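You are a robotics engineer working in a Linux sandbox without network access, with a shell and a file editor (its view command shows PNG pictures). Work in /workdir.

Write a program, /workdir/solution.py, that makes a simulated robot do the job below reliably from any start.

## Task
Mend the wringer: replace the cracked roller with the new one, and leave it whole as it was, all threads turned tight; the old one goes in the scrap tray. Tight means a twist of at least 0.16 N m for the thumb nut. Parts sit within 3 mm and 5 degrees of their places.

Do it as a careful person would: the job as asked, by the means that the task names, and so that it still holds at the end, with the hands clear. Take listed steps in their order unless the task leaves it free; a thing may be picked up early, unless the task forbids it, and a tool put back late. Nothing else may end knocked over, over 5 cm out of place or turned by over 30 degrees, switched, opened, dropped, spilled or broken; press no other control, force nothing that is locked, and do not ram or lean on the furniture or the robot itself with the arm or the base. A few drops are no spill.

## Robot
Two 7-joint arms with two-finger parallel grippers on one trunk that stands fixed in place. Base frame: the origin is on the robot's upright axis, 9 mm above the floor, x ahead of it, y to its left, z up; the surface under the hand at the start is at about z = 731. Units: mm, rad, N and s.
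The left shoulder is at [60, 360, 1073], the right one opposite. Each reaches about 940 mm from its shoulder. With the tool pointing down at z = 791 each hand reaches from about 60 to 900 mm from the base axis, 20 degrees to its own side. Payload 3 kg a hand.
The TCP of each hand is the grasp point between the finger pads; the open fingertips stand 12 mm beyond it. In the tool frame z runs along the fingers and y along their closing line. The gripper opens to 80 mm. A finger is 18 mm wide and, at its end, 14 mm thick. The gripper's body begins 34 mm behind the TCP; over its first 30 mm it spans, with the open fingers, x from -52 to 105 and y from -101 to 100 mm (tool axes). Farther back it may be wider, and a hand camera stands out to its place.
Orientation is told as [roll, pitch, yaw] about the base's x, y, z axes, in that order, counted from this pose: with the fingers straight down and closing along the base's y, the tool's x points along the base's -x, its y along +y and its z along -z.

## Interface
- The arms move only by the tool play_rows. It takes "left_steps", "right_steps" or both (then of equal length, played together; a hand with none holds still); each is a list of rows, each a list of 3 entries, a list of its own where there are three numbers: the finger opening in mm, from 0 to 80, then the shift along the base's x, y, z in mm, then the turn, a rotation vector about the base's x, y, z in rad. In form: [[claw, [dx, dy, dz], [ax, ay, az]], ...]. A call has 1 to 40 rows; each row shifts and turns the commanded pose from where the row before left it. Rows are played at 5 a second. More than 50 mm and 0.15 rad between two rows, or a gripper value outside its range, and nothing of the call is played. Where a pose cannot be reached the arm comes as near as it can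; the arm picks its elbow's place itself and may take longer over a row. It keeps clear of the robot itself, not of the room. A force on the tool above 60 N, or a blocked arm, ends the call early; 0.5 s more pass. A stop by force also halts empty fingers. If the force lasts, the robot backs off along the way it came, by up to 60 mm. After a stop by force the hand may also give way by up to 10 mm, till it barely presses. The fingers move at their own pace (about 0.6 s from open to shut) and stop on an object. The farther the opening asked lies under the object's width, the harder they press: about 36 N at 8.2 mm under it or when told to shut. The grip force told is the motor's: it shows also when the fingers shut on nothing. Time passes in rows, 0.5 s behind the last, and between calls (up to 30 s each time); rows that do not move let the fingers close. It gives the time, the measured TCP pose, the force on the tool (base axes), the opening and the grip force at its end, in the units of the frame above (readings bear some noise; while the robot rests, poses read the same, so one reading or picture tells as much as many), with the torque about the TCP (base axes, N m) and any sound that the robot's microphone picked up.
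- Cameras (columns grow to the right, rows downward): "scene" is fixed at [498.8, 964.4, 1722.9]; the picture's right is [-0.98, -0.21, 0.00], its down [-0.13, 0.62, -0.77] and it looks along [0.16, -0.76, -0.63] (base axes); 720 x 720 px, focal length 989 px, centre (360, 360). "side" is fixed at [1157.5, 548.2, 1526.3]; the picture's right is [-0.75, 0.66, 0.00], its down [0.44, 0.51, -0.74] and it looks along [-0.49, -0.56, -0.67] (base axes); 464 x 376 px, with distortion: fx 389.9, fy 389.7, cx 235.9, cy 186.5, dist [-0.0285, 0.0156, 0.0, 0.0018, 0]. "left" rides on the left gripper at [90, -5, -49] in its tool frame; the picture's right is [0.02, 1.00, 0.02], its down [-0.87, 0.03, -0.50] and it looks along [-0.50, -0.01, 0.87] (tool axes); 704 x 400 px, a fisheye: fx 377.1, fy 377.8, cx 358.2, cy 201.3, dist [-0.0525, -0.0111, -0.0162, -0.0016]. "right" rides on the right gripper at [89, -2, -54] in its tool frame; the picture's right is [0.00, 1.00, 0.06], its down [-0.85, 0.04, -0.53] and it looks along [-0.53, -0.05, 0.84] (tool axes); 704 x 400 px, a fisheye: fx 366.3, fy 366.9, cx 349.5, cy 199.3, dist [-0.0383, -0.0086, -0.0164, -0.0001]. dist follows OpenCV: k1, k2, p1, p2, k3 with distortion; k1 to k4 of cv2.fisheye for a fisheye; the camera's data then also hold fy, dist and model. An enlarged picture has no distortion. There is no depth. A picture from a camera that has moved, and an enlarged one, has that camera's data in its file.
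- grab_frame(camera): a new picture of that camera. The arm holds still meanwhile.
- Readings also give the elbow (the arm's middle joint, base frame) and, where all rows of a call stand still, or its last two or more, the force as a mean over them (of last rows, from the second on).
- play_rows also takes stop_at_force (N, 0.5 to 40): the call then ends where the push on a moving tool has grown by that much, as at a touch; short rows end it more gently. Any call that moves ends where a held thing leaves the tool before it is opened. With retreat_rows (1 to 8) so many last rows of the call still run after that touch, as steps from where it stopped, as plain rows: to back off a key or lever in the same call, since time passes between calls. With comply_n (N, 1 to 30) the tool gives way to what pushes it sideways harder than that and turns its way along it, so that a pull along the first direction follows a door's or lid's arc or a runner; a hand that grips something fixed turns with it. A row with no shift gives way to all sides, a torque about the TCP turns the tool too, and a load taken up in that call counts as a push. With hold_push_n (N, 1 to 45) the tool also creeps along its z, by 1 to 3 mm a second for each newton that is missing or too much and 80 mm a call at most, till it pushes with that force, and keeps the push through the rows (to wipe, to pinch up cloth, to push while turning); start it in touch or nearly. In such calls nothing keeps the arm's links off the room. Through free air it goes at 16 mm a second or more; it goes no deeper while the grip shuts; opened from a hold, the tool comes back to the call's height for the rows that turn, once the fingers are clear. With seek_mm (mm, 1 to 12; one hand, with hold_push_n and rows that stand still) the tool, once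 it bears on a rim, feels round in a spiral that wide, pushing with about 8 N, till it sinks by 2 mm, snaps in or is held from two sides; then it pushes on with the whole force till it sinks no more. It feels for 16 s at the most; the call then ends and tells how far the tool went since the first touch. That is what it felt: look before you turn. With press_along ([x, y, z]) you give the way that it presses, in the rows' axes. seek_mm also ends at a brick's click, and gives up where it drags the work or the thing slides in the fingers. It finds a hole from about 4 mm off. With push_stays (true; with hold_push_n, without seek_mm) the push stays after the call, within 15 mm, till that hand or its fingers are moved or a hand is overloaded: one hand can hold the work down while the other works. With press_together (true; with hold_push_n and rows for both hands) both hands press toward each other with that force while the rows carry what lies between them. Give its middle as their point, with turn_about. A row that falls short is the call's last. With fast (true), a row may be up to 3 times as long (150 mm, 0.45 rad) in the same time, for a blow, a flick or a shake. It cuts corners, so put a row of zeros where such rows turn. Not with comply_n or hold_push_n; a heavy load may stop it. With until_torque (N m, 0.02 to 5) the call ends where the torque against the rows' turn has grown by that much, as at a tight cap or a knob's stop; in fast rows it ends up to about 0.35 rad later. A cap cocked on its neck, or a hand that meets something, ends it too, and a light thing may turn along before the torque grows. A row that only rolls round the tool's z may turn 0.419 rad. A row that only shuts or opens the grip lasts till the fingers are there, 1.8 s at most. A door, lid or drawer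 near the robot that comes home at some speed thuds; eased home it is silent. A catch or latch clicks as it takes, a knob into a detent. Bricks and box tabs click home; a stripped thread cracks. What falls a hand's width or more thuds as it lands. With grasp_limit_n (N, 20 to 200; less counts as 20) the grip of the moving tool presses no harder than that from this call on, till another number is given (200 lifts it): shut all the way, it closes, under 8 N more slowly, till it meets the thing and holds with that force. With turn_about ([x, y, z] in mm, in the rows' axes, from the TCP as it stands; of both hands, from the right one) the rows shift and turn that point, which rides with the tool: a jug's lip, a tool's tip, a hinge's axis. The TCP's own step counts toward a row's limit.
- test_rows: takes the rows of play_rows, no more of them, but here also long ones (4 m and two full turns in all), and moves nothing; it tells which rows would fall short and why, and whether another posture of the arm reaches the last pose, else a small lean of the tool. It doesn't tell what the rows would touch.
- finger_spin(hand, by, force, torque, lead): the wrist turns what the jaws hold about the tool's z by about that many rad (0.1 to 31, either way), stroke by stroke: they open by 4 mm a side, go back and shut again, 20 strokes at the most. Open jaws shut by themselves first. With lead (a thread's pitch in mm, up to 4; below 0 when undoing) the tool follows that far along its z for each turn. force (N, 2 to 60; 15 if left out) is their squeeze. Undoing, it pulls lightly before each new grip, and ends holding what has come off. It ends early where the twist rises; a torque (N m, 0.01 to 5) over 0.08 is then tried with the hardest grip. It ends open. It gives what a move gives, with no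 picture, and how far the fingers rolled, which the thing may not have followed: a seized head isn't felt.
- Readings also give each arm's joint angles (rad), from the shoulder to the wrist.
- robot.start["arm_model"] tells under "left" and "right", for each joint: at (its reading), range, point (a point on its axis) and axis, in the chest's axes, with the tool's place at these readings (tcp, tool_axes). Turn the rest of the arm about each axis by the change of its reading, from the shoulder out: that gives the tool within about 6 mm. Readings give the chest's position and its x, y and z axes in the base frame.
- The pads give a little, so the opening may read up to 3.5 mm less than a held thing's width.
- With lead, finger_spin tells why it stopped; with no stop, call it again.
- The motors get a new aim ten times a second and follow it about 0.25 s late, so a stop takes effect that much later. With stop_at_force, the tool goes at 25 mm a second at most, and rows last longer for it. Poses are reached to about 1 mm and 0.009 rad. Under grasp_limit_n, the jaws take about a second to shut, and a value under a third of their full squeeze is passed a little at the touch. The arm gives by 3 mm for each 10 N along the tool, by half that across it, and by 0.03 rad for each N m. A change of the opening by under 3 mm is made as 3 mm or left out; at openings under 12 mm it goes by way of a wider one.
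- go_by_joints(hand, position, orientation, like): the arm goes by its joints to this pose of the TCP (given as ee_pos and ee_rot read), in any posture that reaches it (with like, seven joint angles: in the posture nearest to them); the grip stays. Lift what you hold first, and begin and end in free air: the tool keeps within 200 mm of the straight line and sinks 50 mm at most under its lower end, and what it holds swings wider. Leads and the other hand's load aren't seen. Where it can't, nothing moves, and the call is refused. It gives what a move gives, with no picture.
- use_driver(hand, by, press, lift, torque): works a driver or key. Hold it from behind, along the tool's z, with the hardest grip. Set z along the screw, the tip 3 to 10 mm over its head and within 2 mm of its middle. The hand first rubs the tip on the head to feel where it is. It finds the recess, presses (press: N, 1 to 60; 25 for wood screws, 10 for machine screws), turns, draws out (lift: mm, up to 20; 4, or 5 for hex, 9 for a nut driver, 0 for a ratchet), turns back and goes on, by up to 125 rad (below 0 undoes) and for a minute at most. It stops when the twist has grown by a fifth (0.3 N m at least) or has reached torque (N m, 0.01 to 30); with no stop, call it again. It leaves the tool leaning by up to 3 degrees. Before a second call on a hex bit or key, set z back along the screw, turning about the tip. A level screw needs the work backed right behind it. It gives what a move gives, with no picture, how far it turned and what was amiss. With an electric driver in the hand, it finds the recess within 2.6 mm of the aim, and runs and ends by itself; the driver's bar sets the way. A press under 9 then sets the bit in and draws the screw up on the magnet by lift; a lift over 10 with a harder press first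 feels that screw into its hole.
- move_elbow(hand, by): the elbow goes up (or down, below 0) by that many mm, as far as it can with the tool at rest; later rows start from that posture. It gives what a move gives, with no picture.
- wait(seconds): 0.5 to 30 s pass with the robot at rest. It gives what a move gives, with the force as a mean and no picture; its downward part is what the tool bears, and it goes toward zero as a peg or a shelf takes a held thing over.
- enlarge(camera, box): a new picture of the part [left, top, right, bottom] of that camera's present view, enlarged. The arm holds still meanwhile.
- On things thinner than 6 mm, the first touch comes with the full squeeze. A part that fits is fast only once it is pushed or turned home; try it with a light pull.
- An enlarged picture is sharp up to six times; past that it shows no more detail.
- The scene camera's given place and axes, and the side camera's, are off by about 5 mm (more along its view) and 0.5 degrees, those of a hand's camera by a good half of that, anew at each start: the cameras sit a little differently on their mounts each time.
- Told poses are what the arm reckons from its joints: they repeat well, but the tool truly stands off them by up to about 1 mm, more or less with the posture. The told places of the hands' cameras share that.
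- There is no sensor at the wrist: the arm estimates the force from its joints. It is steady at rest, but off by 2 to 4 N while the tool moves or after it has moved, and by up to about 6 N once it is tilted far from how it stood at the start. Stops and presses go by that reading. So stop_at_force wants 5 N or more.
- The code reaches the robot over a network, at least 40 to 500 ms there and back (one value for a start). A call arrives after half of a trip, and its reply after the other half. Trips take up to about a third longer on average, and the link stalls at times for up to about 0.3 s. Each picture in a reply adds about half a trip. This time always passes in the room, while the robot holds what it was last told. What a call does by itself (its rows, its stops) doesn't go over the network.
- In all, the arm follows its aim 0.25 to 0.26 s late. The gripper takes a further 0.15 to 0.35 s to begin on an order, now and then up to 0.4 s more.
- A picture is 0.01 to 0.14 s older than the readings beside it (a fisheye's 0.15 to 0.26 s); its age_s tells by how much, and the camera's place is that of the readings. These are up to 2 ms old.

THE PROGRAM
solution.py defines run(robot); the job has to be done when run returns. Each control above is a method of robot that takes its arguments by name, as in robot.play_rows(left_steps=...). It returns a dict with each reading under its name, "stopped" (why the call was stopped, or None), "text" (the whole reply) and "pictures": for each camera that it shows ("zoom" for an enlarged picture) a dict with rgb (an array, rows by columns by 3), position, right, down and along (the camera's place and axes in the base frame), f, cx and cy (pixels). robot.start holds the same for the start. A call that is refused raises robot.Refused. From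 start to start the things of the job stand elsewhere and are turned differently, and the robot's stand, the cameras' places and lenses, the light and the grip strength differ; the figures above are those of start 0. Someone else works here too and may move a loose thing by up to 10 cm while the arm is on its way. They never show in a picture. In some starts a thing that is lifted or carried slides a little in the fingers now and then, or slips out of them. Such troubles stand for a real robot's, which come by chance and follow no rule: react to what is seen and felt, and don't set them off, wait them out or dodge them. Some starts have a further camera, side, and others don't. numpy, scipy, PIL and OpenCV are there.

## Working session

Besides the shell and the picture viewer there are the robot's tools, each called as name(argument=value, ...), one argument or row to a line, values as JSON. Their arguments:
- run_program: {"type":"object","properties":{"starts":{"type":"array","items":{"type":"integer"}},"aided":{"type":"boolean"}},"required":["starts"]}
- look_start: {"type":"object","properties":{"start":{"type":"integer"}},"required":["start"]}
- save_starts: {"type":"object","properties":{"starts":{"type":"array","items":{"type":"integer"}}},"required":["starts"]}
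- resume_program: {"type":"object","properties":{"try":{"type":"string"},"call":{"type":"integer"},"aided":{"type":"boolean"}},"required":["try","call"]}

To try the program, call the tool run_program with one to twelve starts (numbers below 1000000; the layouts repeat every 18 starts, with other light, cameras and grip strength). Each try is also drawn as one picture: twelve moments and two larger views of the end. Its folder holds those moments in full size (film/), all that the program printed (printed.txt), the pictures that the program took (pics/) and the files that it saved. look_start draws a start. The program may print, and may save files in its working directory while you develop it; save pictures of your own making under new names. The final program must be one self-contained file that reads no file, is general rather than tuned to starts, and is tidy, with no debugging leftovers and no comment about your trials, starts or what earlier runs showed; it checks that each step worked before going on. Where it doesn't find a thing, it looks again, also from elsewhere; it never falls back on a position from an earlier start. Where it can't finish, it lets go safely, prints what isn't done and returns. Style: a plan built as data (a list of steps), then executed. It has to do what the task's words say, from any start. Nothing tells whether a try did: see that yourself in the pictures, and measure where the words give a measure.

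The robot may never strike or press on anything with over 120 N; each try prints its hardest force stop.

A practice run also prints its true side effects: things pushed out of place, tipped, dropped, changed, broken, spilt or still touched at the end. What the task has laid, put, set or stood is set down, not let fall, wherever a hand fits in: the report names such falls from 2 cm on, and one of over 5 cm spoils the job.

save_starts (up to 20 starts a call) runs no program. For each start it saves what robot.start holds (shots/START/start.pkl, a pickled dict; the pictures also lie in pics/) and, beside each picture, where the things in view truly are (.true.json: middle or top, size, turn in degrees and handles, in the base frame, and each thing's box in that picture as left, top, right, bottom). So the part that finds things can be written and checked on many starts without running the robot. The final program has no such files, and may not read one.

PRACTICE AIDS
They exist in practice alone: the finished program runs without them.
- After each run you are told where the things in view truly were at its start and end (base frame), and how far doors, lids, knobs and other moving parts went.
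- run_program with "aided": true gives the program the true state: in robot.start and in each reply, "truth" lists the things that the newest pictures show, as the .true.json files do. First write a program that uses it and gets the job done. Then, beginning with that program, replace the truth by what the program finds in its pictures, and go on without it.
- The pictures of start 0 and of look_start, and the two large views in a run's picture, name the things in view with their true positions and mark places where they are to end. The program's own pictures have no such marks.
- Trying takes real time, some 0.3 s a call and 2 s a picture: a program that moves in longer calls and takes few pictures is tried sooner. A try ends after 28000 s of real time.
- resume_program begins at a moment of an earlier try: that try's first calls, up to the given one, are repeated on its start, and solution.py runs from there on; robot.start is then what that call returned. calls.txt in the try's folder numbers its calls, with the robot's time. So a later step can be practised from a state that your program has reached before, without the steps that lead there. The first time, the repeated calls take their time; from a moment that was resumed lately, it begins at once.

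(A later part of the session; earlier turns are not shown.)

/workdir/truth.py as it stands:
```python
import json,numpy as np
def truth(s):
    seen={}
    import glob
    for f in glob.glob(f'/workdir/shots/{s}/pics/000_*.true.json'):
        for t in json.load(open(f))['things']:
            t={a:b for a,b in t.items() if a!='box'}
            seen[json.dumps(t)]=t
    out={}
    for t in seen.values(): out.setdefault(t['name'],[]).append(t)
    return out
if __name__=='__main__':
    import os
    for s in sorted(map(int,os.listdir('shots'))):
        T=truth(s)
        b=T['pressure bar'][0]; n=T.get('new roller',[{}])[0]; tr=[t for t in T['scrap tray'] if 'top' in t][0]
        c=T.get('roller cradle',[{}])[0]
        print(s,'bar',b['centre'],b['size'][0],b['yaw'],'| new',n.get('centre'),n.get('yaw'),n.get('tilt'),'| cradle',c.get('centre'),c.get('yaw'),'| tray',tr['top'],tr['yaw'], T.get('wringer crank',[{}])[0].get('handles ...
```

```bash
cd /workdir && sed -n 331,800p src/f_job.py
```

```text
            raise Trouble(f"the fingers met something beside the {nut.name}")

    def unscrew(self, nut):
        """Turn the nut till it follows a light pull."""
        arm = nut.arm
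        low, high = self.sweep(nut)
        self.reach_nut(nut, low, 0)
        turns = 0.0
        while turns < 2 * THREAD_TURNS:
            turns = self.stroke(nut, low, high, turns, turns == 0)
            if turns > THREAD_TURNS - 0.2:
                before, aim = arm.pose, arm.aim
                arm.play([at_height(aim, before[2, 3] + 4)] * 2)
                if arm.pose[2, 3] > before[2, 3] + 2:
                    nut.seat = shift(*place(nut.seat)) @ turn(z=high)
                    return self.take(nut, arm.pose @ inv(nut.grasp))
                arm.play([aim])
        raise Trouble(f"the {nut.name} does not come off")

    def run_down(self, nut, attempt):
        """Start the nut on its stud and turn it till it is nearly home."""
        arm = nut.arm
        low, high = self.sweep(nut)
        self.insert(nut, attempt, THREAD_TURNS * THREAD_PITCH * nut.scale)
        self.load, nut.pose, nut.seated = None, nut.seat, True
        arm.jaws(nut.width + 11)
        arm.move(self.on_nut(nut, high, THREAD_TURNS - 0.5))
        turns = THREAD_TURNS - 0.5
        while turns > 0.3:
            turns = self.stroke(nut, high, low, turns, turns == THREAD_TURNS - 0.5)
        arm.jaws(nut.width + 14)
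        arm.move(raised(arm.aim, 30))

    def tighten(self, nut, _):
        """Turn the nut till the pads ride over its corners, and measure the twist that this takes."""
        arm = nut.arm
        low, high = self.sweep(nut)
        self.reach_nut(nut, high, 0.5)
        for count in range(int(4 * 2 * np.pi / (high - low))):
            self.stroke(nut, high, low + 0.55, 0.5, count == 0)
            readings = []
            for yaw in np.linspace(low + 0.55, low, 9)[1:]:
                arm.play([self.on_nut(nut, yaw, 0)])
                readings.append((arm.twist, arm.width))
            arm.jaws(nut.width + 11)
            twists, widths = np.transpose(readings)
            print("TW", twists, arm.twist, widths)
            if twists.max() - arm.twist > 0.22 and np.ptp(widths) > 0.35:
                arm.move(raised(arm.aim, 30))
                return
        raise Trouble(f"the {nut.name} does not get tight")

    # ------------------------------------------------------------ the steps

    def take_out(self, part):
        if not part.seated:
            return self.fetch(part)
        if isinstance(part, Nut):
            self.unscrew(part)
        else:
            self.use(part.arm).opening = part.width + 20
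            self.go(raised(part.seat @ part.grasp, 50))
            self.close_on(part, part.seat, part.grasp)
            part.seat = self.arm.pose @ self.held
        part.seated = False
        self.lift(part.entry + 12)

    def remove(self, part, _):
        self.take_out(part)
        self.put_aside()

    def scrap(self, part, attempt):
        tray = self.parts["tray"]
        if attempt:
            self.find(tray)
        self.take_out(part)
        poses = [(cost, raised(tray.pose, TRAY_WALL * tray.scale + part.foot) @ turned) for cost, turned in part.symmetries()]
        _, pose = min(poses, key=lambda p: p[0] + self.arm.effort(p[1] @ inv(self.held)))
        if abs(self.set_down(pose, TRAY_HEIGHT + 8)) > 6:
            raise Trouble("the roller did not come down on the tray's floor")
        self.let_go()
        self.find(tray)
        if (np.abs(place(inv(tray.pose) @ part.pose))[:2] > [45, 35]).any():
            raise Trouble("the roller is not in the tray")

    def insert(self, part, attempt, rise=0.0):
        """Fetch the part and lower it into its seat; where it is blocked, try a little to either side."""
        self.fetch(part)
        arm = self.arm
        start = part.entry * part.scale + 4 - rise
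        self.go(raised(part.seat @ inv(self.held), rise + start + 14))
        sideways = [[0, 0], [1, 0], [-1, 0]] + [[[0, 1], [0, -1]], [[2, 0], [-2, 0]]][attempt % 2]
        for offset in part.play * np.array(sideways):
            slide = gap(self.held_at_first, self.check_grip())
            if norm(slide[:3]) > 6 or norm(slide[3:]) > 0.12:
                raise Trouble(f"the {part.name} has slid in the fingers")
            goal = part.seat @ shift(*offset, rise)
            arm.lower(goal @ inv(self.held), start)
            miss = gap(goal, arm.pose @ self.check_grip())
            print("INS", part.name, offset, miss.round(3))
            if abs(miss[2]) < 2.8 and norm(miss[3:]) < 0.06:
                return
            arm.move(at_height(arm.aim, (goal @ inv(self.held))[2, 3] + start + 14), pace=12)
        raise Trouble(f"the {part.name} does not go into its seat")

    def install(self, part, attempt):
        self.insert(part, attempt)
        self.let_go()
        part.seated = True

    def recover(self):
        """After trouble: set down what is held and free the hand."""
        arm = self.arm
        if self.load and arm.load_width:
            arm.feel(raised(arm.aim, 50), force=20)
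            self.put_aside()
        elif self.wringer:
            if self.load:
                self.load.pose, self.load = arm.pose @ self.held, None
            arm.jaws(min(80, arm.width + 14))
            arm.feel(arm.drawn_in(raised(arm.aim, 40)), force=20)

    def stand_clear(self, *_):
        for arm in sorted(self.arms, key=lambda a: a is not self.arm):
            self.send_home(arm)


PLAN = [
    (Job.find_wringer, None),
    (Job.survey_bench, None),
    (Job.remove, "left nut"),
    (Job.remove, "right nut"),
    (Job.remove, "bar"),
    (Job.remove, "right block"),
    (Job.remove, "left block"),
    (Job.scrap, "old roller"),
    (Job.install, "new roller"),
    (Job.install, "left block"),
    (Job.install, "right block"),
    (Job.install, "bar"),
    (Job.run_down, "right nut"),
    (Job.run_down, "left nut"),
    (Job.tighten, "left nut"),
    (Job.tighten, "right nut"),
    (Job.stand_clear, None),
]
ATTEMPTS = 3


def title(step):
    action, name = step
    return f"{action.__name__.replace('_', ' ')} {name or ''}".strip()


def carry_out(job, step):
    """Try the step till it has worked. Tells whether it has."""
    action, name = step
    for attempt in range(ATTEMPTS):
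        try:
            if attempt:
                job.recover()
            action(job, job.parts.get(name), attempt)
            return True
        except (Trouble, job.robot.Refused) as trouble:
            print(f"{title(step)}: {trouble}")
    return False


def run(robot):
    job = Job(robot)
    for number, step in enumerate(PLAN):
        if not carry_out(job, step):
            print("Not done:", ", ".join(map(title, PLAN[number:])))
            return
    print("The wringer is mended.")
```

View /workdir/start0/pics/000_scene.png

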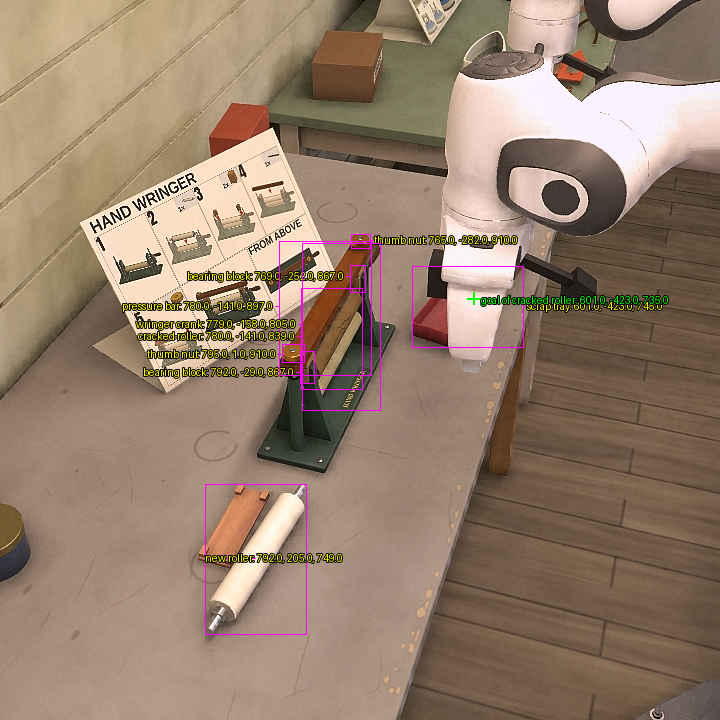

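```bash
cd /workdir && ls; ls runs tries 2>/dev/null; cat show.py refit.py lg.py dev.py t7.py; nproc; free -g
```

```text
E0.pkl
build.py
dev.py
exp2.py
exp_lib.py
lg.py
mont.py
pics
refit.py
runs
shots
show.py
solution.py
src
start0
t1.py
t2.py
t3.py
t4.py
t5.py
t6.py
t7.py
truth.py
v
runs:
003_start0
004_start0
005_start0
006_start0
007_start0
008_start0
009_start0
010_start0
010_start12
010_start13
010_start2
011_start0
011_start1
011_start12
011_start2
from dev import *
import sys,os
SH={'nut':nut_shape,'block':block_shape,'bar':bar_shape,'tray':tray_shape,'old roller':lambda:roller_shape(is_light_wood),'new roller':lambda:roller_shape(is_white)}
def load(f):
    d=pickle.load(open(f,'rb')); d['lens']['rgb']=cv2.imdecode(d['lens']['rgb'],1)
    d['view']=View(d['lens'],d['corr'],d['screens'],d['cast']); d['shape']=SH[d['name'].replace('left ','').replace('right ','')]().scaled(d['scale']); return d
def path(a):
    r,st,n=a.split(':'); return ['/workdir/runs/%03d_start%s/fit%03d.pkl'%(int(r),st,int(k)) for k in n.split(',')]
if __name__=='__main__':
    fs=[f for a in sys.argv[3:] for f in path(a)]; D=[load(f) for f in fs]
    mont([draw(d['view'],[(d['shape'],d['p'])]) for d in D],int(sys.argv[1]),int(sys.argv[2]),'v/a.jpg',['%s:%s %s %.2f'%(f.split('/')[3][9:],f[-7:-4],d['who'],d['q']) for f,d in zip(fs,D)])
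from show import *
import time
pat=sys.argv[1]; who=sys.argv[2] if len(sys.argv)>2 else ''; Q=[]
for f in sorted(glob.glob(f'runs/{pat}/fit*.pkl')):
    d=load(f)
    if who not in d['who']+' '+d['name']: continue
    t=time.time(); p,q=fit(d['view'],d['shape'],d['pose'],d['ways'],d['spans']); g=gap(np.eye(4),inv(d['p'])@p); Q.append((q,time.time()-t))
    if norm(g[:3])>0.7 or norm(g[3:])>.015 or abs(q-d['q'])>.15 or q<.45: print(f[5:-4],d['who'],d['name'],'%.2f->%.2f'%(d['q'],q),g[:3],np.degrees(g[3:]))
print(len(Q),np.percentile(Q,[0,10,50,100],axis=0).T)
import sys,re
run,st,a=sys.argv[1:4]; n=int(sys.argv[4]) if len(sys.argv)>4 else 60; skip=int(sys.argv[5]) if len(sys.argv)>5 else 0
L=open('/workdir/runs/%03d_start%s/dev.txt'%(int(run),st)).read().split('\n')
i=next(k for k,l in enumerate(L) if re.search(a,l))
for l in L[i+skip:i+skip+n]: print(re.sub(r'\s+',' ',l.replace(',','')).replace('[ ','[').replace(' ]',']')[:200])
import glob,pickle
exec(''.join(open(f).read() for f in sorted(glob.glob('/workdir/src/[a-y]_*.py'))))
from mont import mont
np.set_printoptions(precision=2,suppress=True,linewidth=160)
def draw(view,items,crop=False):
    im=np.ascontiguousarray(view.lens['rgb'][...,::-1]).copy(); allp=[]
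    for s in view.screens:
        cv2.polylines(im,[cv2.convexHull(np.clip(view.pixels(s),-1e4,1e4).astype(np.int32))],True,(255,0,0),1)
    for k,(shape,pose) in enumerate(items):
        e=shape.outline(view,pose,200)
        if e is None: continue
        p=view.pixels(apply(pose,e[0])); allp.append(p)
        for q in p: cv2.circle(im,tuple(np.round(q*16).astype(int)),20,[(0,255,0),(255,255,0),(255,0,255)][k%3],-1,cv2.LINE_AA,4)
    if crop and allp:
        p=np.vstack(allp); c=(p.min(0)+p.max(0))/2; r=min(352,(p.max(0)-p.min(0)).max()/2+25); c=np.clip(c,r,704-r)
        im=cv2.resize(im[int(c[1]-r):int(c[1]+r),int(c[0]-r):int(c[0]+r)],(704,704))
    return im
from dev import *
from truth import truth
class R: Refused=ValueError
for s in range(18):
    R.start=pickle.load(open(f'shots/{s}/start.pkl','rb')); T=truth(s)
    b=T['pressure bar'][0]; k=b['size'][0]/340; W=shift(*b['centre'])@shift(z=-177*k)@turn(z=np.radians(b['yaw']+180))
    j=Job(R); j.adopt(Wringer(W,k))
    print(s,*['%s %s r%.1f p%.2f y%.1f %.0f|'%(p.name[:1]+p.name.split()[-1][:2],p.arm.name[0].upper(),*p.arm.angles(p.seat@p.grasp)[3:],p.arm.stretch(p.seat@p.grasp)) for p in j.parts.values() if p.arm])
2
               total        used        free      shared  buff/cache   available
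Mem:               3           0           3           0           0           3
Swap:              0           0           0
```

```bash
cd /workdir && grep -h "check_grip\|STEP\|PRINT" runs/011_start2/dev.txt | sed 's/  */ /g' | cut -c1-170
```

```text
STEP find wringer call 0 t None
STEP survey bench call 39 t 83.0
STEP remove left nut call 48 t 95.8
FIT 12 check_grip left nut q=0.75 d=[ 2.72 -0.05 -2.72] [ 0. -0.67 -0. ] at [789.75 57.78 921.74] err [ 1.76 1.79 -0.11] tilt 0 yaw 40.0/37 0.2s
FIT 13 check_grip left nut q=0.85 d=[-0.19 0.07 -0.14] [-0. -0.31 0. ] at [664.04 55.32 774.28] err [ 2.05 -0.68 -0.58] tilt 1 yaw -24.0/-27 0.2s
STEP remove right nut call 105 t 234.6
FIT 14 check_grip right nut q=0.84 d=[-0.19 0.14 -2.61] [-0. -1.07 0. ] at [ 782.01 -225.76 920.52] err [-0.02 0.25 -0.34] tilt 0 yaw 160.0/175 0.2s
FIT 15 check_grip right nut q=0.87 d=[ 0.07 0.02 -0.26] [0. 0.45 0. ] at [ 634.99 -145.07 772.36] err [-0.03 -0.08 -0.49] tilt 1 yaw 5.0/20 0.3s
STEP remove bar call 143 t 338.4
FIT 16 check_grip bar q=0.89 d=[ 0. -0.55 -1.87] [ 0.04 0.16 -0.08] at [785.54 -85.08 892.43] err [ 0.54 -0.08 -1.57] tilt 0 yaw -91.0/89 0.3s
FIT 17 check_grip bar q=0.86 d=[ 0. -0.02 0.15] [ 0.05 -0.12 -0.21] at [ 775.03 -515.07 772.48] err [ 0.03 -0.07 -1.52] tilt 0 yaw -80.0/100 0.2s
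STEP remove right block call 157 t 363.6
FIT 18 check_grip right block q=0.21 d=[-0.96 0.54 -0.04] [ 0. -1.14 0. ] at [ 782.12 -197.44 879.87] err [ 0.13 -0.14 0.01] tilt 2 yaw -92.0/89 0.3s
FIT 19 check_grip right block q=0.58 d=[ 5.72 -0.88 -2.11] [-0. 12.51 -0. ] at [656. -59.17 800.19] err [-0.15 2.61 -1.31] tilt 2 yaw -92.0/88 0.2s
STEP remove left block call 173 t 392.2
FIT 20 check_grip left block q=0.24 d=[ 3.55 0.36 12.25] [-0. 9.7 -0. ] at [787.6 22.81 892.16] err [ 0.65 -0.69 12.51] tilt 1 yaw -91.0/-91 0.3s
FIT 21 check_grip left block q=0.65 d=[ 1.85 -0.02 -1.23] [-0. -0.56 -0. ] at [794.77 183.88 800.86] err [-0.29 -1.19 -1. ] tilt 1 yaw -91.0/-92 0.2s
STEP scrap old roller call 188 t 422.3
FIT 22 check_grip old roller q=0.92 d=[ 0. 0.28 -1.86] [ 0.04 0.15 -0.11] at [784.71 -85.06 835.32] err [-0.29 -0.06 -1.68] tilt 9 yaw -91.0/89 0.2s
FIT 23 check_grip old roller q=0.94 d=[0. 2.78 7.43] [-0. 1.83 0.34] at [ 634. -361.32 823.16] err [-3. -1.32 5.16] tilt 10 yaw -99.0/82 0.2s
PRINT scrap old roller: the roller did not come down on the tray's floor
FIT 24 check_grip old roller q=0.92 d=[ 0. 0.03 -6.69] [-0. 1.04 -0.13] at [ 694.7 -624.45 775.67] err [-0.3 -2.45 -1.33] tilt 9 yaw -99.0/81 0.2s
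FIT 28 check_grip old roller q=0.92 d=[-0. 1.23 1.16] [-0.01 -0.21 -0.03] at [ 693.03 -620.61 747.36] err [ 0.03 1.39 -1.64] tilt 4 yaw -99.0/81 0.3s
FIT 29 check_grip old roller q=0.94 d=[0. 2.56 6.45] [0. 0.26 0.05] at [ 632.79 -361.02 821.91] err [-2.21 1.98 4.91] tilt 3 yaw -99.0/81 0.3s
STEP install new roller call 238 t 514.7
FIT 33 check_grip new roller q=0.77 d=[-0. -0.61 -0.17] [ 0. -0.36 0.04] at [662.34 265.03 747.97] err [ 0.34 -0.97 -0.03] tilt 23 yaw -59.0/-59 0.4s
FIT 34 check_grip new roller q=0.56 d=[ 0. -0.15 -1.45] [-0.04 3.41 0.1 ] at [784.81 -85.49 893.39] err [ 0.81 -0.49 -0.61] tilt 51 yaw -89.0/-89 0.4s
FIT 35 check_grip new roller q=0.48 d=[0. 0.06 0.05] [ 0. -0.1 0.25] at [784.97 -84.64 836.94] err [ 0.97 -0.64 -0.06] tilt 51 yaw -91.0/-91 0.4s
PRINT INS new roller [0. 0.] [-0.07 0.43 -0.27 -0. -0.01 -0. ]
STEP install left block call 258 t 552.6
FIT 37 check_grip left block q=0.61 d=[ 2.58 -0. 0.65] [-0. 9.02 -0. ] at [795.63 183.15 766.91] err [ 0.67 -1.54 0.23] tilt 0 yaw -91.0/-91 0.3s
FIT 38 check_grip left block q=0.64 d=[-3.38 0.13 -0.01] [-0. -9.21 0. ] at [787.1 30.42 924.59] err [ 0.04 0.02 -0.08] tilt 9 yaw -91.0/-92 0.3s
PRINT install left block: the left block has slid in the fingers
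FIT 39 check_grip left block q=0.74 d=[ 0.25 0.13 -1.65] [-0. -2.16 -0. ] at [784.96 154.61 800.97] err [-0.03 -0.93 -0.88] tilt 0 yaw -92.0/-92 0.3s
FIT 41 check_grip left block q=0.61 d=[ 0.77 -0.61 0.03] [ 0. 0.66 -0. ] at [783.92 154.87 766.11] err [-0.04 -0.93 -0.75] tilt 0 yaw -91.0/-91 0.3s
FIT 42 check_grip left block q=0.47 d=[-1.2 0.34 0.36] [ 0. -0.56 0. ] at [786.79 27.39 924.28] err [ 0.71 -0.79 -0.58] tilt 1 yaw -91.0/-91 0.3s
FIT 43 check_grip left block q=0.30 d=[-1.52 0.24 2.04] [-0. -1.38 0. ] at [787.07 27.74 882.93] err [0.06 0.38 1.07] tilt 1 yaw -91.0/-91 0.3s
PRINT INS left block [0. 0.] [-0.26 -0.14 0.98 -0. -0. 0. ]
STEP install right block call 295 t 611.5
FIT 45 check_grip right block q=0.77 d=[ 1.57 -0.24 -2.14] [-0. -0.03 0. ] at [657.42 -61.64 765.43] err [ 0.42 1.41 -1.43] tilt 0 yaw -93.0/87 0.3s
FIT 46 check_grip right block q=0.51 d=[ 0.01 -0.03 -0.56] [0. 0.13 0. ] at [ 782.42 -196.39 923.16] err [ 0.34 1.52 -1.7 ] tilt 1 yaw -91.0/88 0.3s
FIT 47 check_grip right block q=0.30 d=[-2.5 0.37 2.56] [-0. -1.01 -0. ] at [ 781.9 -198.16 879.92] err [-0.09 -0.78 0.06] tilt 1 yaw -91.0/89 0.3s
PRINT INS right block [0. 0.] [ 0.47 0.82 -2.53 0.01 -0. 0. ]
STEP install bar call 313 t 644.7
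FIT 49 check_grip bar q=0.84 d=[ 0. -0.64 0.48] [ 0.03 -0.19 -0.03] at [ 775.56 -514.64 735.76] err [-0.44 1.36 -1.24] tilt 0 yaw -80.0/100 0.3s
FIT 50 check_grip bar q=0.89 d=[ 0. -0.16 -0.47] [-0.02 0.3 -0.05] at [786.54 -85.18 938.59] err [-0.46 0.82 -1.41] tilt 0 yaw -91.0/89 0.3s
FIT 51 check_grip bar q=0.89 d=[0. 0.06 0.05] [ 0. -0.07 -0.15] at [785.19 -84.97 892.23] err [ 0.19 1.03 -1.77] tilt 0 yaw -91.0/89 0.3s
PRINT INS bar [0. 0.] [-0.27 0.11 -0.2 0. -0.01 0. ]
STEP run down right nut call 332 t 678.5
FIT 53 check_grip right nut q=0.82 d=[-1.04 -0.67 0.5 ] [-0. -0.52 -0. ] at [ 635.82 -146.29 737.67] err [-0.17 -0.28 -0.19] tilt 0 yaw 6.0/88 0.3s
FIT 54 check_grip right nut q=0.86 d=[ 0.56 -0.11 -0.1 ] [-0. -0.51 0. ] at [ 781.93 -227.02 940.97] err [-0.09 -0.02 -0.89] tilt 0 yaw 93.0/175 0.3s
FIT 55 check_grip right nut q=0.86 d=[ 0.33 0.19 -0.07] [-0. -0.8 0. ] at [ 782.05 -226.41 914.8 ] err [ 0.03 -0.42 -0.06] tilt 0 yaw 94.0/175 0.3s
PRINT INS right nut [0. 0.] [ 0.01 -0.02 -2.37 -0. 0.01 -0.01]
STEP run down left nut call 370 t 768.1
FIT 57 check_grip left nut q=0.82 d=[ 0.05 -0.07 0.16] [ 0. -0.59 0. ] at [664.69 53.9 737.63] err [ 1.7 -1.11 -0.23] tilt 0 yaw -24.0/-49 0.3s
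FIT 58 check_grip left nut q=0.74 d=[ 0.97 -0.06 0.03] [-0. 0.01 -0. ] at [788.73 56.3 942.77] err [ 2.74 2.3 -0.09] tilt 0 yaw 63.0/37 0.3s
FIT 59 check_grip left nut q=0.74 d=[-0.66 -0.14 -0.46] [ 0. -0.24 -0. ] at [787.83 55.1 922.8 ] err [ 1.83 2.1 -1.05] tilt 1 yaw 63.0/38 0.3s
PRINT INS left nut [0. 0.] [-0.18 -0.86 5.63 -0. -0. 0. ]
FIT 60 check_grip left nut q=0.75 d=[ 0.06 -0.39 0.21] [ 0. -0.02 -0. ] at [787.63 55.24 941.31] err [ 1.64 1.24 -0.55] tilt 0 yaw 63.0/38 0.3s
FIT 61 check_grip left nut q=0.75 d=[-0.29 -0.21 0.15] [ 0. -0.33 0. ] at [789.36 57.05 915.06] err [1.37 1.06 0.2 ] tilt 0 yaw 63.0/38 0.3s
PRINT INS left nut [1.3 0. ] [ 0.28 0.35 -2.11 0.01 -0. 0. ]
STEP tighten left nut call 438 t 921.8
PRINT TW [1.23 1.12 0.76 0.89 0.97 0.72 0.76 1.04] -0.03 [26.4 26.6 26.9 26.9 26.6 26.4 26.4 26.4]
STEP tighten right nut call 451 t 941.5
PRINT TW [0.78 0.76 0.64 0.66 0.85 1.03 0.79 0.82] -0.03 [26.9 26.6 26.4 26.4 26.4 26.4 26.6 26.9]
STEP stand clear call 467 t 970.2
PRINT The wringer is mended.
```

```bash
cd /workdir && python show.py 3 450 11:2:18,19,37,38,23,34,17,13,43
```

```text
(no output)
```

View /workdir/v/a.jpg

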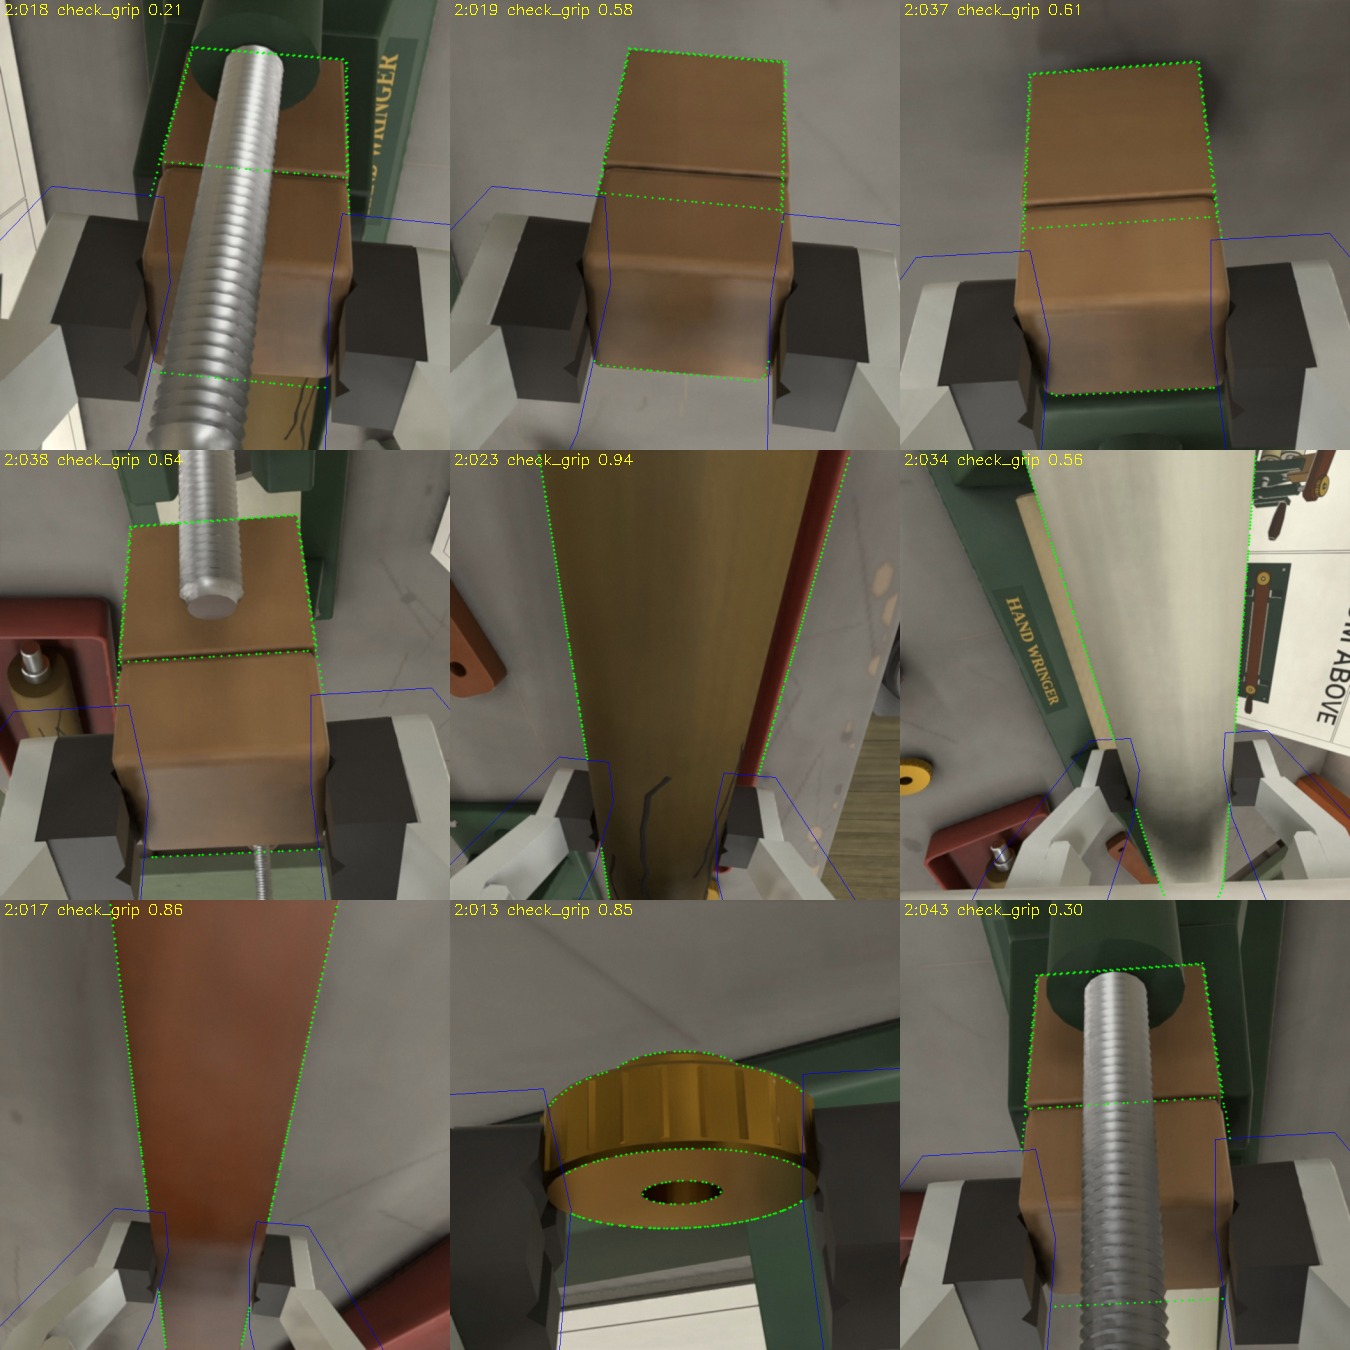

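```bash
cd /workdir && python lg.py 11 1 "STEP install new" 32; python lg.py 11 12 "left the tool" 14 -6; cat truth.py; cat mont.py
```

```text
STEP install new roller call 218 t 421.3
 c219 t426.2 r 15 move [630.0 107.3 814.1] [-0.391 0.073 1.0] F [1.1 0.3 -0.7] Tz -0.05 w 70.1 0.1
FIT 31 fit_lying new roller q=0.47 d=[-0.4 2.35 0.97] [-0. 0.07 -0.18] at [650.67 145.64 761.6] err [0.67 0.64 -2.4] tilt 15 yaw -121.0/59 0.3s
FIT 32 fit_lying new roller q=0.40 d=[8.59 0.6 -1.83] [0.01 1.81 0.54] at [655.24 152.93 759.72] err [5.24 7.93 -4.28] tilt 15 yaw -121.0/59 1.1s
 c222 t429.8 r 2 move [654.3 153.4 802.6] [-0.391 0.106 0.997] F [-1.2 -0.2 0.4] Tz -0.05 w 60.0 0.1
 c223 t431.7 r 8 feel [654.4 153.7 782.5] [-0.391 0.107 0.999] F [-0.2 -0.9 0.4] Tz -0.25 w 60.0 0.0 stopped in row 6 (right hand): the force on the tool changed by as much as was asked; the commanded
PRINT install new roller: the fingers met something over the new roller
 c225 t434.1 r 2 jaws [655.4 152.8 785.3] [-0.389 0.103 0.997] F [1.5 0.1 3.2] Tz -0.34 w 73.8 0.1
 c226 t436.5 r 9 feel [654.0 152.1 822.2] [-0.393 0.105 0.998] F [1.2 -0.8 -0.6] Tz -0.17 w 73.9 0.2
 c227 t441.6 r 36 move [657.6 164.8 983.1] [0.051 0.073 2.822] F [0.7 -0.4 -0.3] Tz -0.16 w 70.1 0.1 right hand out of reach approached as far as the arm can: row 21 (row 21: the arm is stretched; sho
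 c229 t443.8 r 13 move [657.2 165.9 969.7] [0.072 0.075 2.928] F [0.0 0.9 0.3] Tz -0.26 w 70.1 0.0 right hand out of reach approached as far as the arm can: row 2 (row 2: the arm is stretched; short b
 c231 t445.9 r 12 move [656.9 166.3 961.2] [0.084 0.07 2.992] F [0.6 -0.1 1.1] Tz -0.17 w 70.1 0.1 right hand out of reach approached as far as the arm can: row 1 (row 1: the arm is stretched; short b
PRINT install new roller: the right hand cannot reach [677. 191. 811.]
 c233 t448.3 r 2 jaws [656.9 166.2 961.2] [0.085 0.07 2.992] F [0.7 0.1 0.2] Tz -0.15 w 80.0 0.1
 c234 t450.9 r 10 feel [638.1 148.9 1001.5] [0.084 0.07 2.991] F [1.0 0.5 -0.1] Tz -0.17 w 80.0 0.0
 c235 t455.3 r 16 move [676.3 190.7 811.3] [0.387 0.047 -2.093] F [0.4 0.7 -0.3] Tz -0.26 w 70.1 0.0
FIT 33 fit_lying new roller q=0.30 d=[7.76 0.84 -0.58] [-0. -0.04 -0.1] at [652.05 145.79 759.72] err [2.05 0.79 -4.28] tilt 15 yaw -121.0/-121 0.3s
FIT 34 fit_lying new roller q=0.39 d=[5.1 0.23 0.92] [-0.01 1.71 -0.34] at [649.29 141.53 760.8] err [-0.71 -3.47 -3.2] tilt 15 yaw -121.0/-121 1.1s
 c238 t458.9 r 2 move [647.3 142.5 802.7] [0.391 0.079 -2.082] F [-0.5 0.0 0.6] Tz -0.14 w 60.0 0.1
 c239 t460.6 r 8 feel [647.9 142.8 785.2] [0.388 0.075 -2.084] F [0.8 0.0 1.5] Tz -0.11 w 60.0 0.0 stopped in row 6 (right hand): the force on the tool changed by as much as was asked; the commanded p
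PRINT install new roller: the fingers met something over the new roller
PRINT Not done: install new roller install left block install right block install bar run down right nut run down left nut tighten left nut tighten right nut stand clear
END 461.7

FIT 65 fit_lying left nut q=0.77 d=[0.31 0.15 0.] [0. -0. 0.] at [645.67 165.26 744.99] err [0.67 0.26 -0.91] tilt 0 yaw 82.0/-19 0.1s
 c388 t787.1 l 1 move [646.1 163.7 771.9] [0.005 -0.007 -0.321] F [-0.3 0.7 -1.4] Tz 0.07 w 47.9 0.1
 c390 t789.3 l 1 move [645.4 165.5 771.8] [-0.005 0.0 -0.321] F [0.0 0.9 -1.9] Tz 0.03 w 47.9 0.0
 c391 t790.9 l 4 feel [645.5 166.3 752.2] [-0.005 0.0 -0.321] F [0.2 0.0 -1.0] Tz 0.05 w 47.9 0.0
 c392 t792.4 l 2 jaws [645.7 166.0 752.0] [-0.005 0.0 -0.328] F [0.5 -0.3 -1.1] Tz 0.06 w 26.9 40.4
FIT 66 check_grip left nut q=0.83 d=[-1.08 0.6 0.39] [0. -0.01 -0.] at [644.83 166.17 745.38] err [-0.17 0.17 -0.52] tilt 0 yaw 83.0/-19 0.3s
 c394 t795.1 l 5 feel [645.7 166.0 772.0] [-0.005 0.0 -0.328] F [1.0 0.1 -1.5] Tz -0.08 w 0.0 31.1 stopped in row 5 (left hand): the held thing left the tool; the commanded pose is now the measured on
PRINT run down left nut: it slipped out of the fingers
 c396 t797.9 l 2 jaws [645.7 166.1 771.9] [-0.005 0.0 -0.328] F [1.0 0.1 -1.5] Tz -0.08 w 14.1 0.0
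 c397 t800.5 l 9 feel [645.3 166.1 811.4] [-0.005 0.0 -0.328] F [0.6 -0.4 -1.5] Tz -0.19 w 14.1 0.1
 c398 t803.1 l 9 move [645.1 166.5 821.5] [-0.007 0.002 -0.328] F [-0.5 0.1 -0.7] Tz 0.03 w 69.7 0.0
FIT 67 fit_lying left nut q=0.14 d=[-14.44 -1.92 -0.03] [-0. 0. -0.] at [630.47 169.18 765.28] err [-13.54 8.17 19.38] tilt 0 yaw 87.0/-19 0.1s
 c401 t807.2 l 8 move [539.6 181.9 1007.1] [0.002 -0.002 -0.319] F [0.4 0.6 -0.9] Tz 0.0 w 79.8 0.1
FIT 68 fit_lying left nut q=0.58 d=[0.06 2.75 0.] [0. 0. 0.] at [645.06 162.75 745.58] err [1.06 1.75 -0.32] tilt 0 yaw 87.0/0 0.1s
import json,numpy as np
def truth(s):
    seen={}
    import glob
    for f in glob.glob(f'/workdir/shots/{s}/pics/000_*.true.json'):
        for t in json.load(open(f))['things']:
            t={a:b for a,b in t.items() if a!='box'}
            seen[json.dumps(t)]=t
    out={}
    for t in seen.values(): out.setdefault(t['name'],[]).append(t)
    return out
if __name__=='__main__':
    import os
    for s in sorted(map(int,os.listdir('shots'))):
        T=truth(s)
        b=T['pressure bar'][0]; n=T.get('new roller',[{}])[0]; tr=[t for t in T['scrap tray'] if 'top' in t][0]
        c=T.get('roller cradle',[{}])[0]
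        print(s,'bar',b['centre'],b['size'][0],b['yaw'],'| new',n.get('centre'),n.get('yaw'),n.get('tilt'),'| cradle',c.get('centre'),c.get('yaw'),'| tray',tr['top'],tr['yaw'], T.get('wringer crank',[{}])[0].get('handles'), set(T)-{'pressure bar','new roller','scrap tray','roller cradle','wringer crank','thumb nut','bearing block','cracked roller'})
import sys,cv2,numpy as np
def mont(ims,cols,w=None,out='v/t.jpg',labels=None):
    ims=[cv2.imread(i) if isinstance(i,str) else i for i in ims]
    if w: ims=[cv2.resize(i,(w,int(i.shape[0]*w/i.shape[1])),interpolation=cv2.INTER_AREA if w<i.shape[1] else cv2.INTER_CUBIC) for i in ims]
    H=max(i.shape[0] for i in ims);W=max(i.shape[1] for i in ims)
    rows=(len(ims)+cols-1)//cols
    M=np.zeros((rows*H,cols*W,3),np.uint8)
    for k,i in enumerate(ims):
        if i.ndim==2:i=np.dstack([i]*3)
        M[k//cols*H:k//cols*H+i.shape[0],k%cols*W:k%cols*W+i.shape[1]]=i
        if labels: cv2.putText(M,str(labels[k]),(k%cols*W+3,k//cols*H+14),0,0.5,(0,255,255),1)
    cv2.imwrite('/workdir/'+out,M,[cv2.IMWRITE_JPEG_QUALITY,92])
if __name__=='__main__':
    mont(sys.argv[4:],int(sys.argv[2]),int(sys.argv[3]),sys.argv[1],[f.split('/')[-1] for f in sys.argv[4:]])
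```

```bash
cd /workdir && python show.py 2 640 11:1:31,33 && python truth.py | head -18 | cut -c1-150; grep -h "c227" runs/011_start1/dev.txt | cut -c100-400; ls runs/011_start1 | grep -v fit
```

```text
0 bar [780.0, -141.0, 897.0] 318.0 -96.0 | new [792.0, 205.0, 749.0] -101.0 15 | cradle None None | tray [601.0, -423.0, 735.0] -106.0 [[760.0, -338.0
1 bar [776.0, -47.0, 919.0] 336.0 -90.0 | new [650.0, 145.0, 764.0] -121.0 15 | cradle [632.0, 214.0, 751.0] -118.0 | tray [629.0, -317.0, 749.0] -95.
2 bar [785.0, -85.0, 894.0] 315.0 -91.0 | new [662.0, 266.0, 749.0] -59.0 23 | cradle None None | tray [636.0, -361.0, 734.0] -99.0 None set()
3 bar [780.0, -68.0, 900.0] 319.0 -90.0 | new [707.0, 174.0, 752.0] -88.0 75 | cradle [636.0, 149.0, 740.0] -102.0 | tray [626.0, -374.0, 738.0] -80.0
4 bar [774.0, -68.0, 922.0] 334.0 -91.0 | new [679.0, 131.0, 767.0] -86.0 45 | cradle None None | tray [627.0, -331.0, 752.0] -85.0 [[772.0, -276.0, 8
5 bar [770.0, -69.0, 900.0] 318.0 -90.0 | new [675.0, 173.0, 758.0] -108.0 2 | cradle [666.0, 144.0, 740.0] -108.0 | tray [631.0, -365.0, 738.0] -104.
6 bar [774.0, -28.0, 905.0] 315.0 -95.0 | new [620.0, 297.0, 765.0] -100.0 0 | cradle [620.0, 297.0, 747.0] -100.0 | tray [582.0, -293.0, 744.0] -98.0
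7 bar [775.0, 13.0, 907.0] 337.0 -86.0 | new [634.0, 213.0, 757.0] -118.0 1 | cradle None None | tray [650.0, -269.0, 736.0] -99.0 None set()
8 bar [780.0, -147.0, 908.0] 333.0 -96.0 | new [664.0, 201.0, 760.0] -93.0 1 | cradle [664.0, 201.0, 741.0] -93.0 | tray [617.0, -420.0, 738.0] -100.0
9 bar [756.0, -160.0, 905.0] 334.0 -97.0 | new [724.0, 217.0, 750.0] -84.0 15 | cradle None None | tray [595.0, -419.0, 735.0] -79.0 [[731.0, -367.0, 
10 bar [776.0, 52.0, 901.0] 321.0 -83.0 | new [623.0, 312.0, 752.0] -87.0 15 | cradle [581.0, 285.0, 740.0] -87.0 | tray [656.0, -242.0, 738.0] -88.0 
11 bar [768.0, -110.0, 899.0] 319.0 -94.0 | new [708.0, 208.0, 755.0] -107.0 77 | cradle [751.0, 256.0, 739.0] -66.0 | tray [615.0, -373.0, 737.0] -10
12 bar [789.0, 17.0, 906.0] 322.0 -84.0 | new [734.0, 388.0, 761.0] -109.0 13 | cradle None None | tray [677.0, -268.0, 742.0] -91.0 [[811.0, -183.0, 
13 bar [635.0, 473.0, 907.0] 314.0 -49.0 | new [304.0, 559.0, 768.0] -54.0 1 | cradle [304.0, 559.0, 750.0] -54.0 | tray [707.0, 176.0, 747.0] -49.0 N
14 bar [788.0, -18.0, 920.0] 334.0 -88.0 | new [684.0, 335.0, 772.0] -99.0 1 | cradle None None | tray [655.0, -295.0, 750.0] -85.0 None set()
15 bar [770.0, -130.0, 918.0] 323.0 -94.0 | new [680.0, 98.0, 774.0] -90.0 0 | cradle None None | tray [615.0, -396.0, 753.0] -86.0 None set()
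16 bar [786.0, 14.0, 909.0] 316.0 -84.0 | new [733.0, 378.0, 762.0] -116.0 15 | cradle None None | tray [671.0, -270.0, 748.0] -94.0 [[806.0, -182.0, 
17 bar [780.0, 28.0, 904.0] 321.0 -85.0 | new [711.0, 298.0, 761.0] -95.0 1 | cradle [711.0, 298.0, 743.0] -95.0 | tray [661.0, -263.0, 741.0] -72.0 N
0.1 0.1 right hand out of reach, approached as far as the arm can: row 21 (row 21: the arm is stretched; short by 4.0 
calls.txt
dev.txt
film
film.png
pics
printed.txt
solution.py
vacant.png
```

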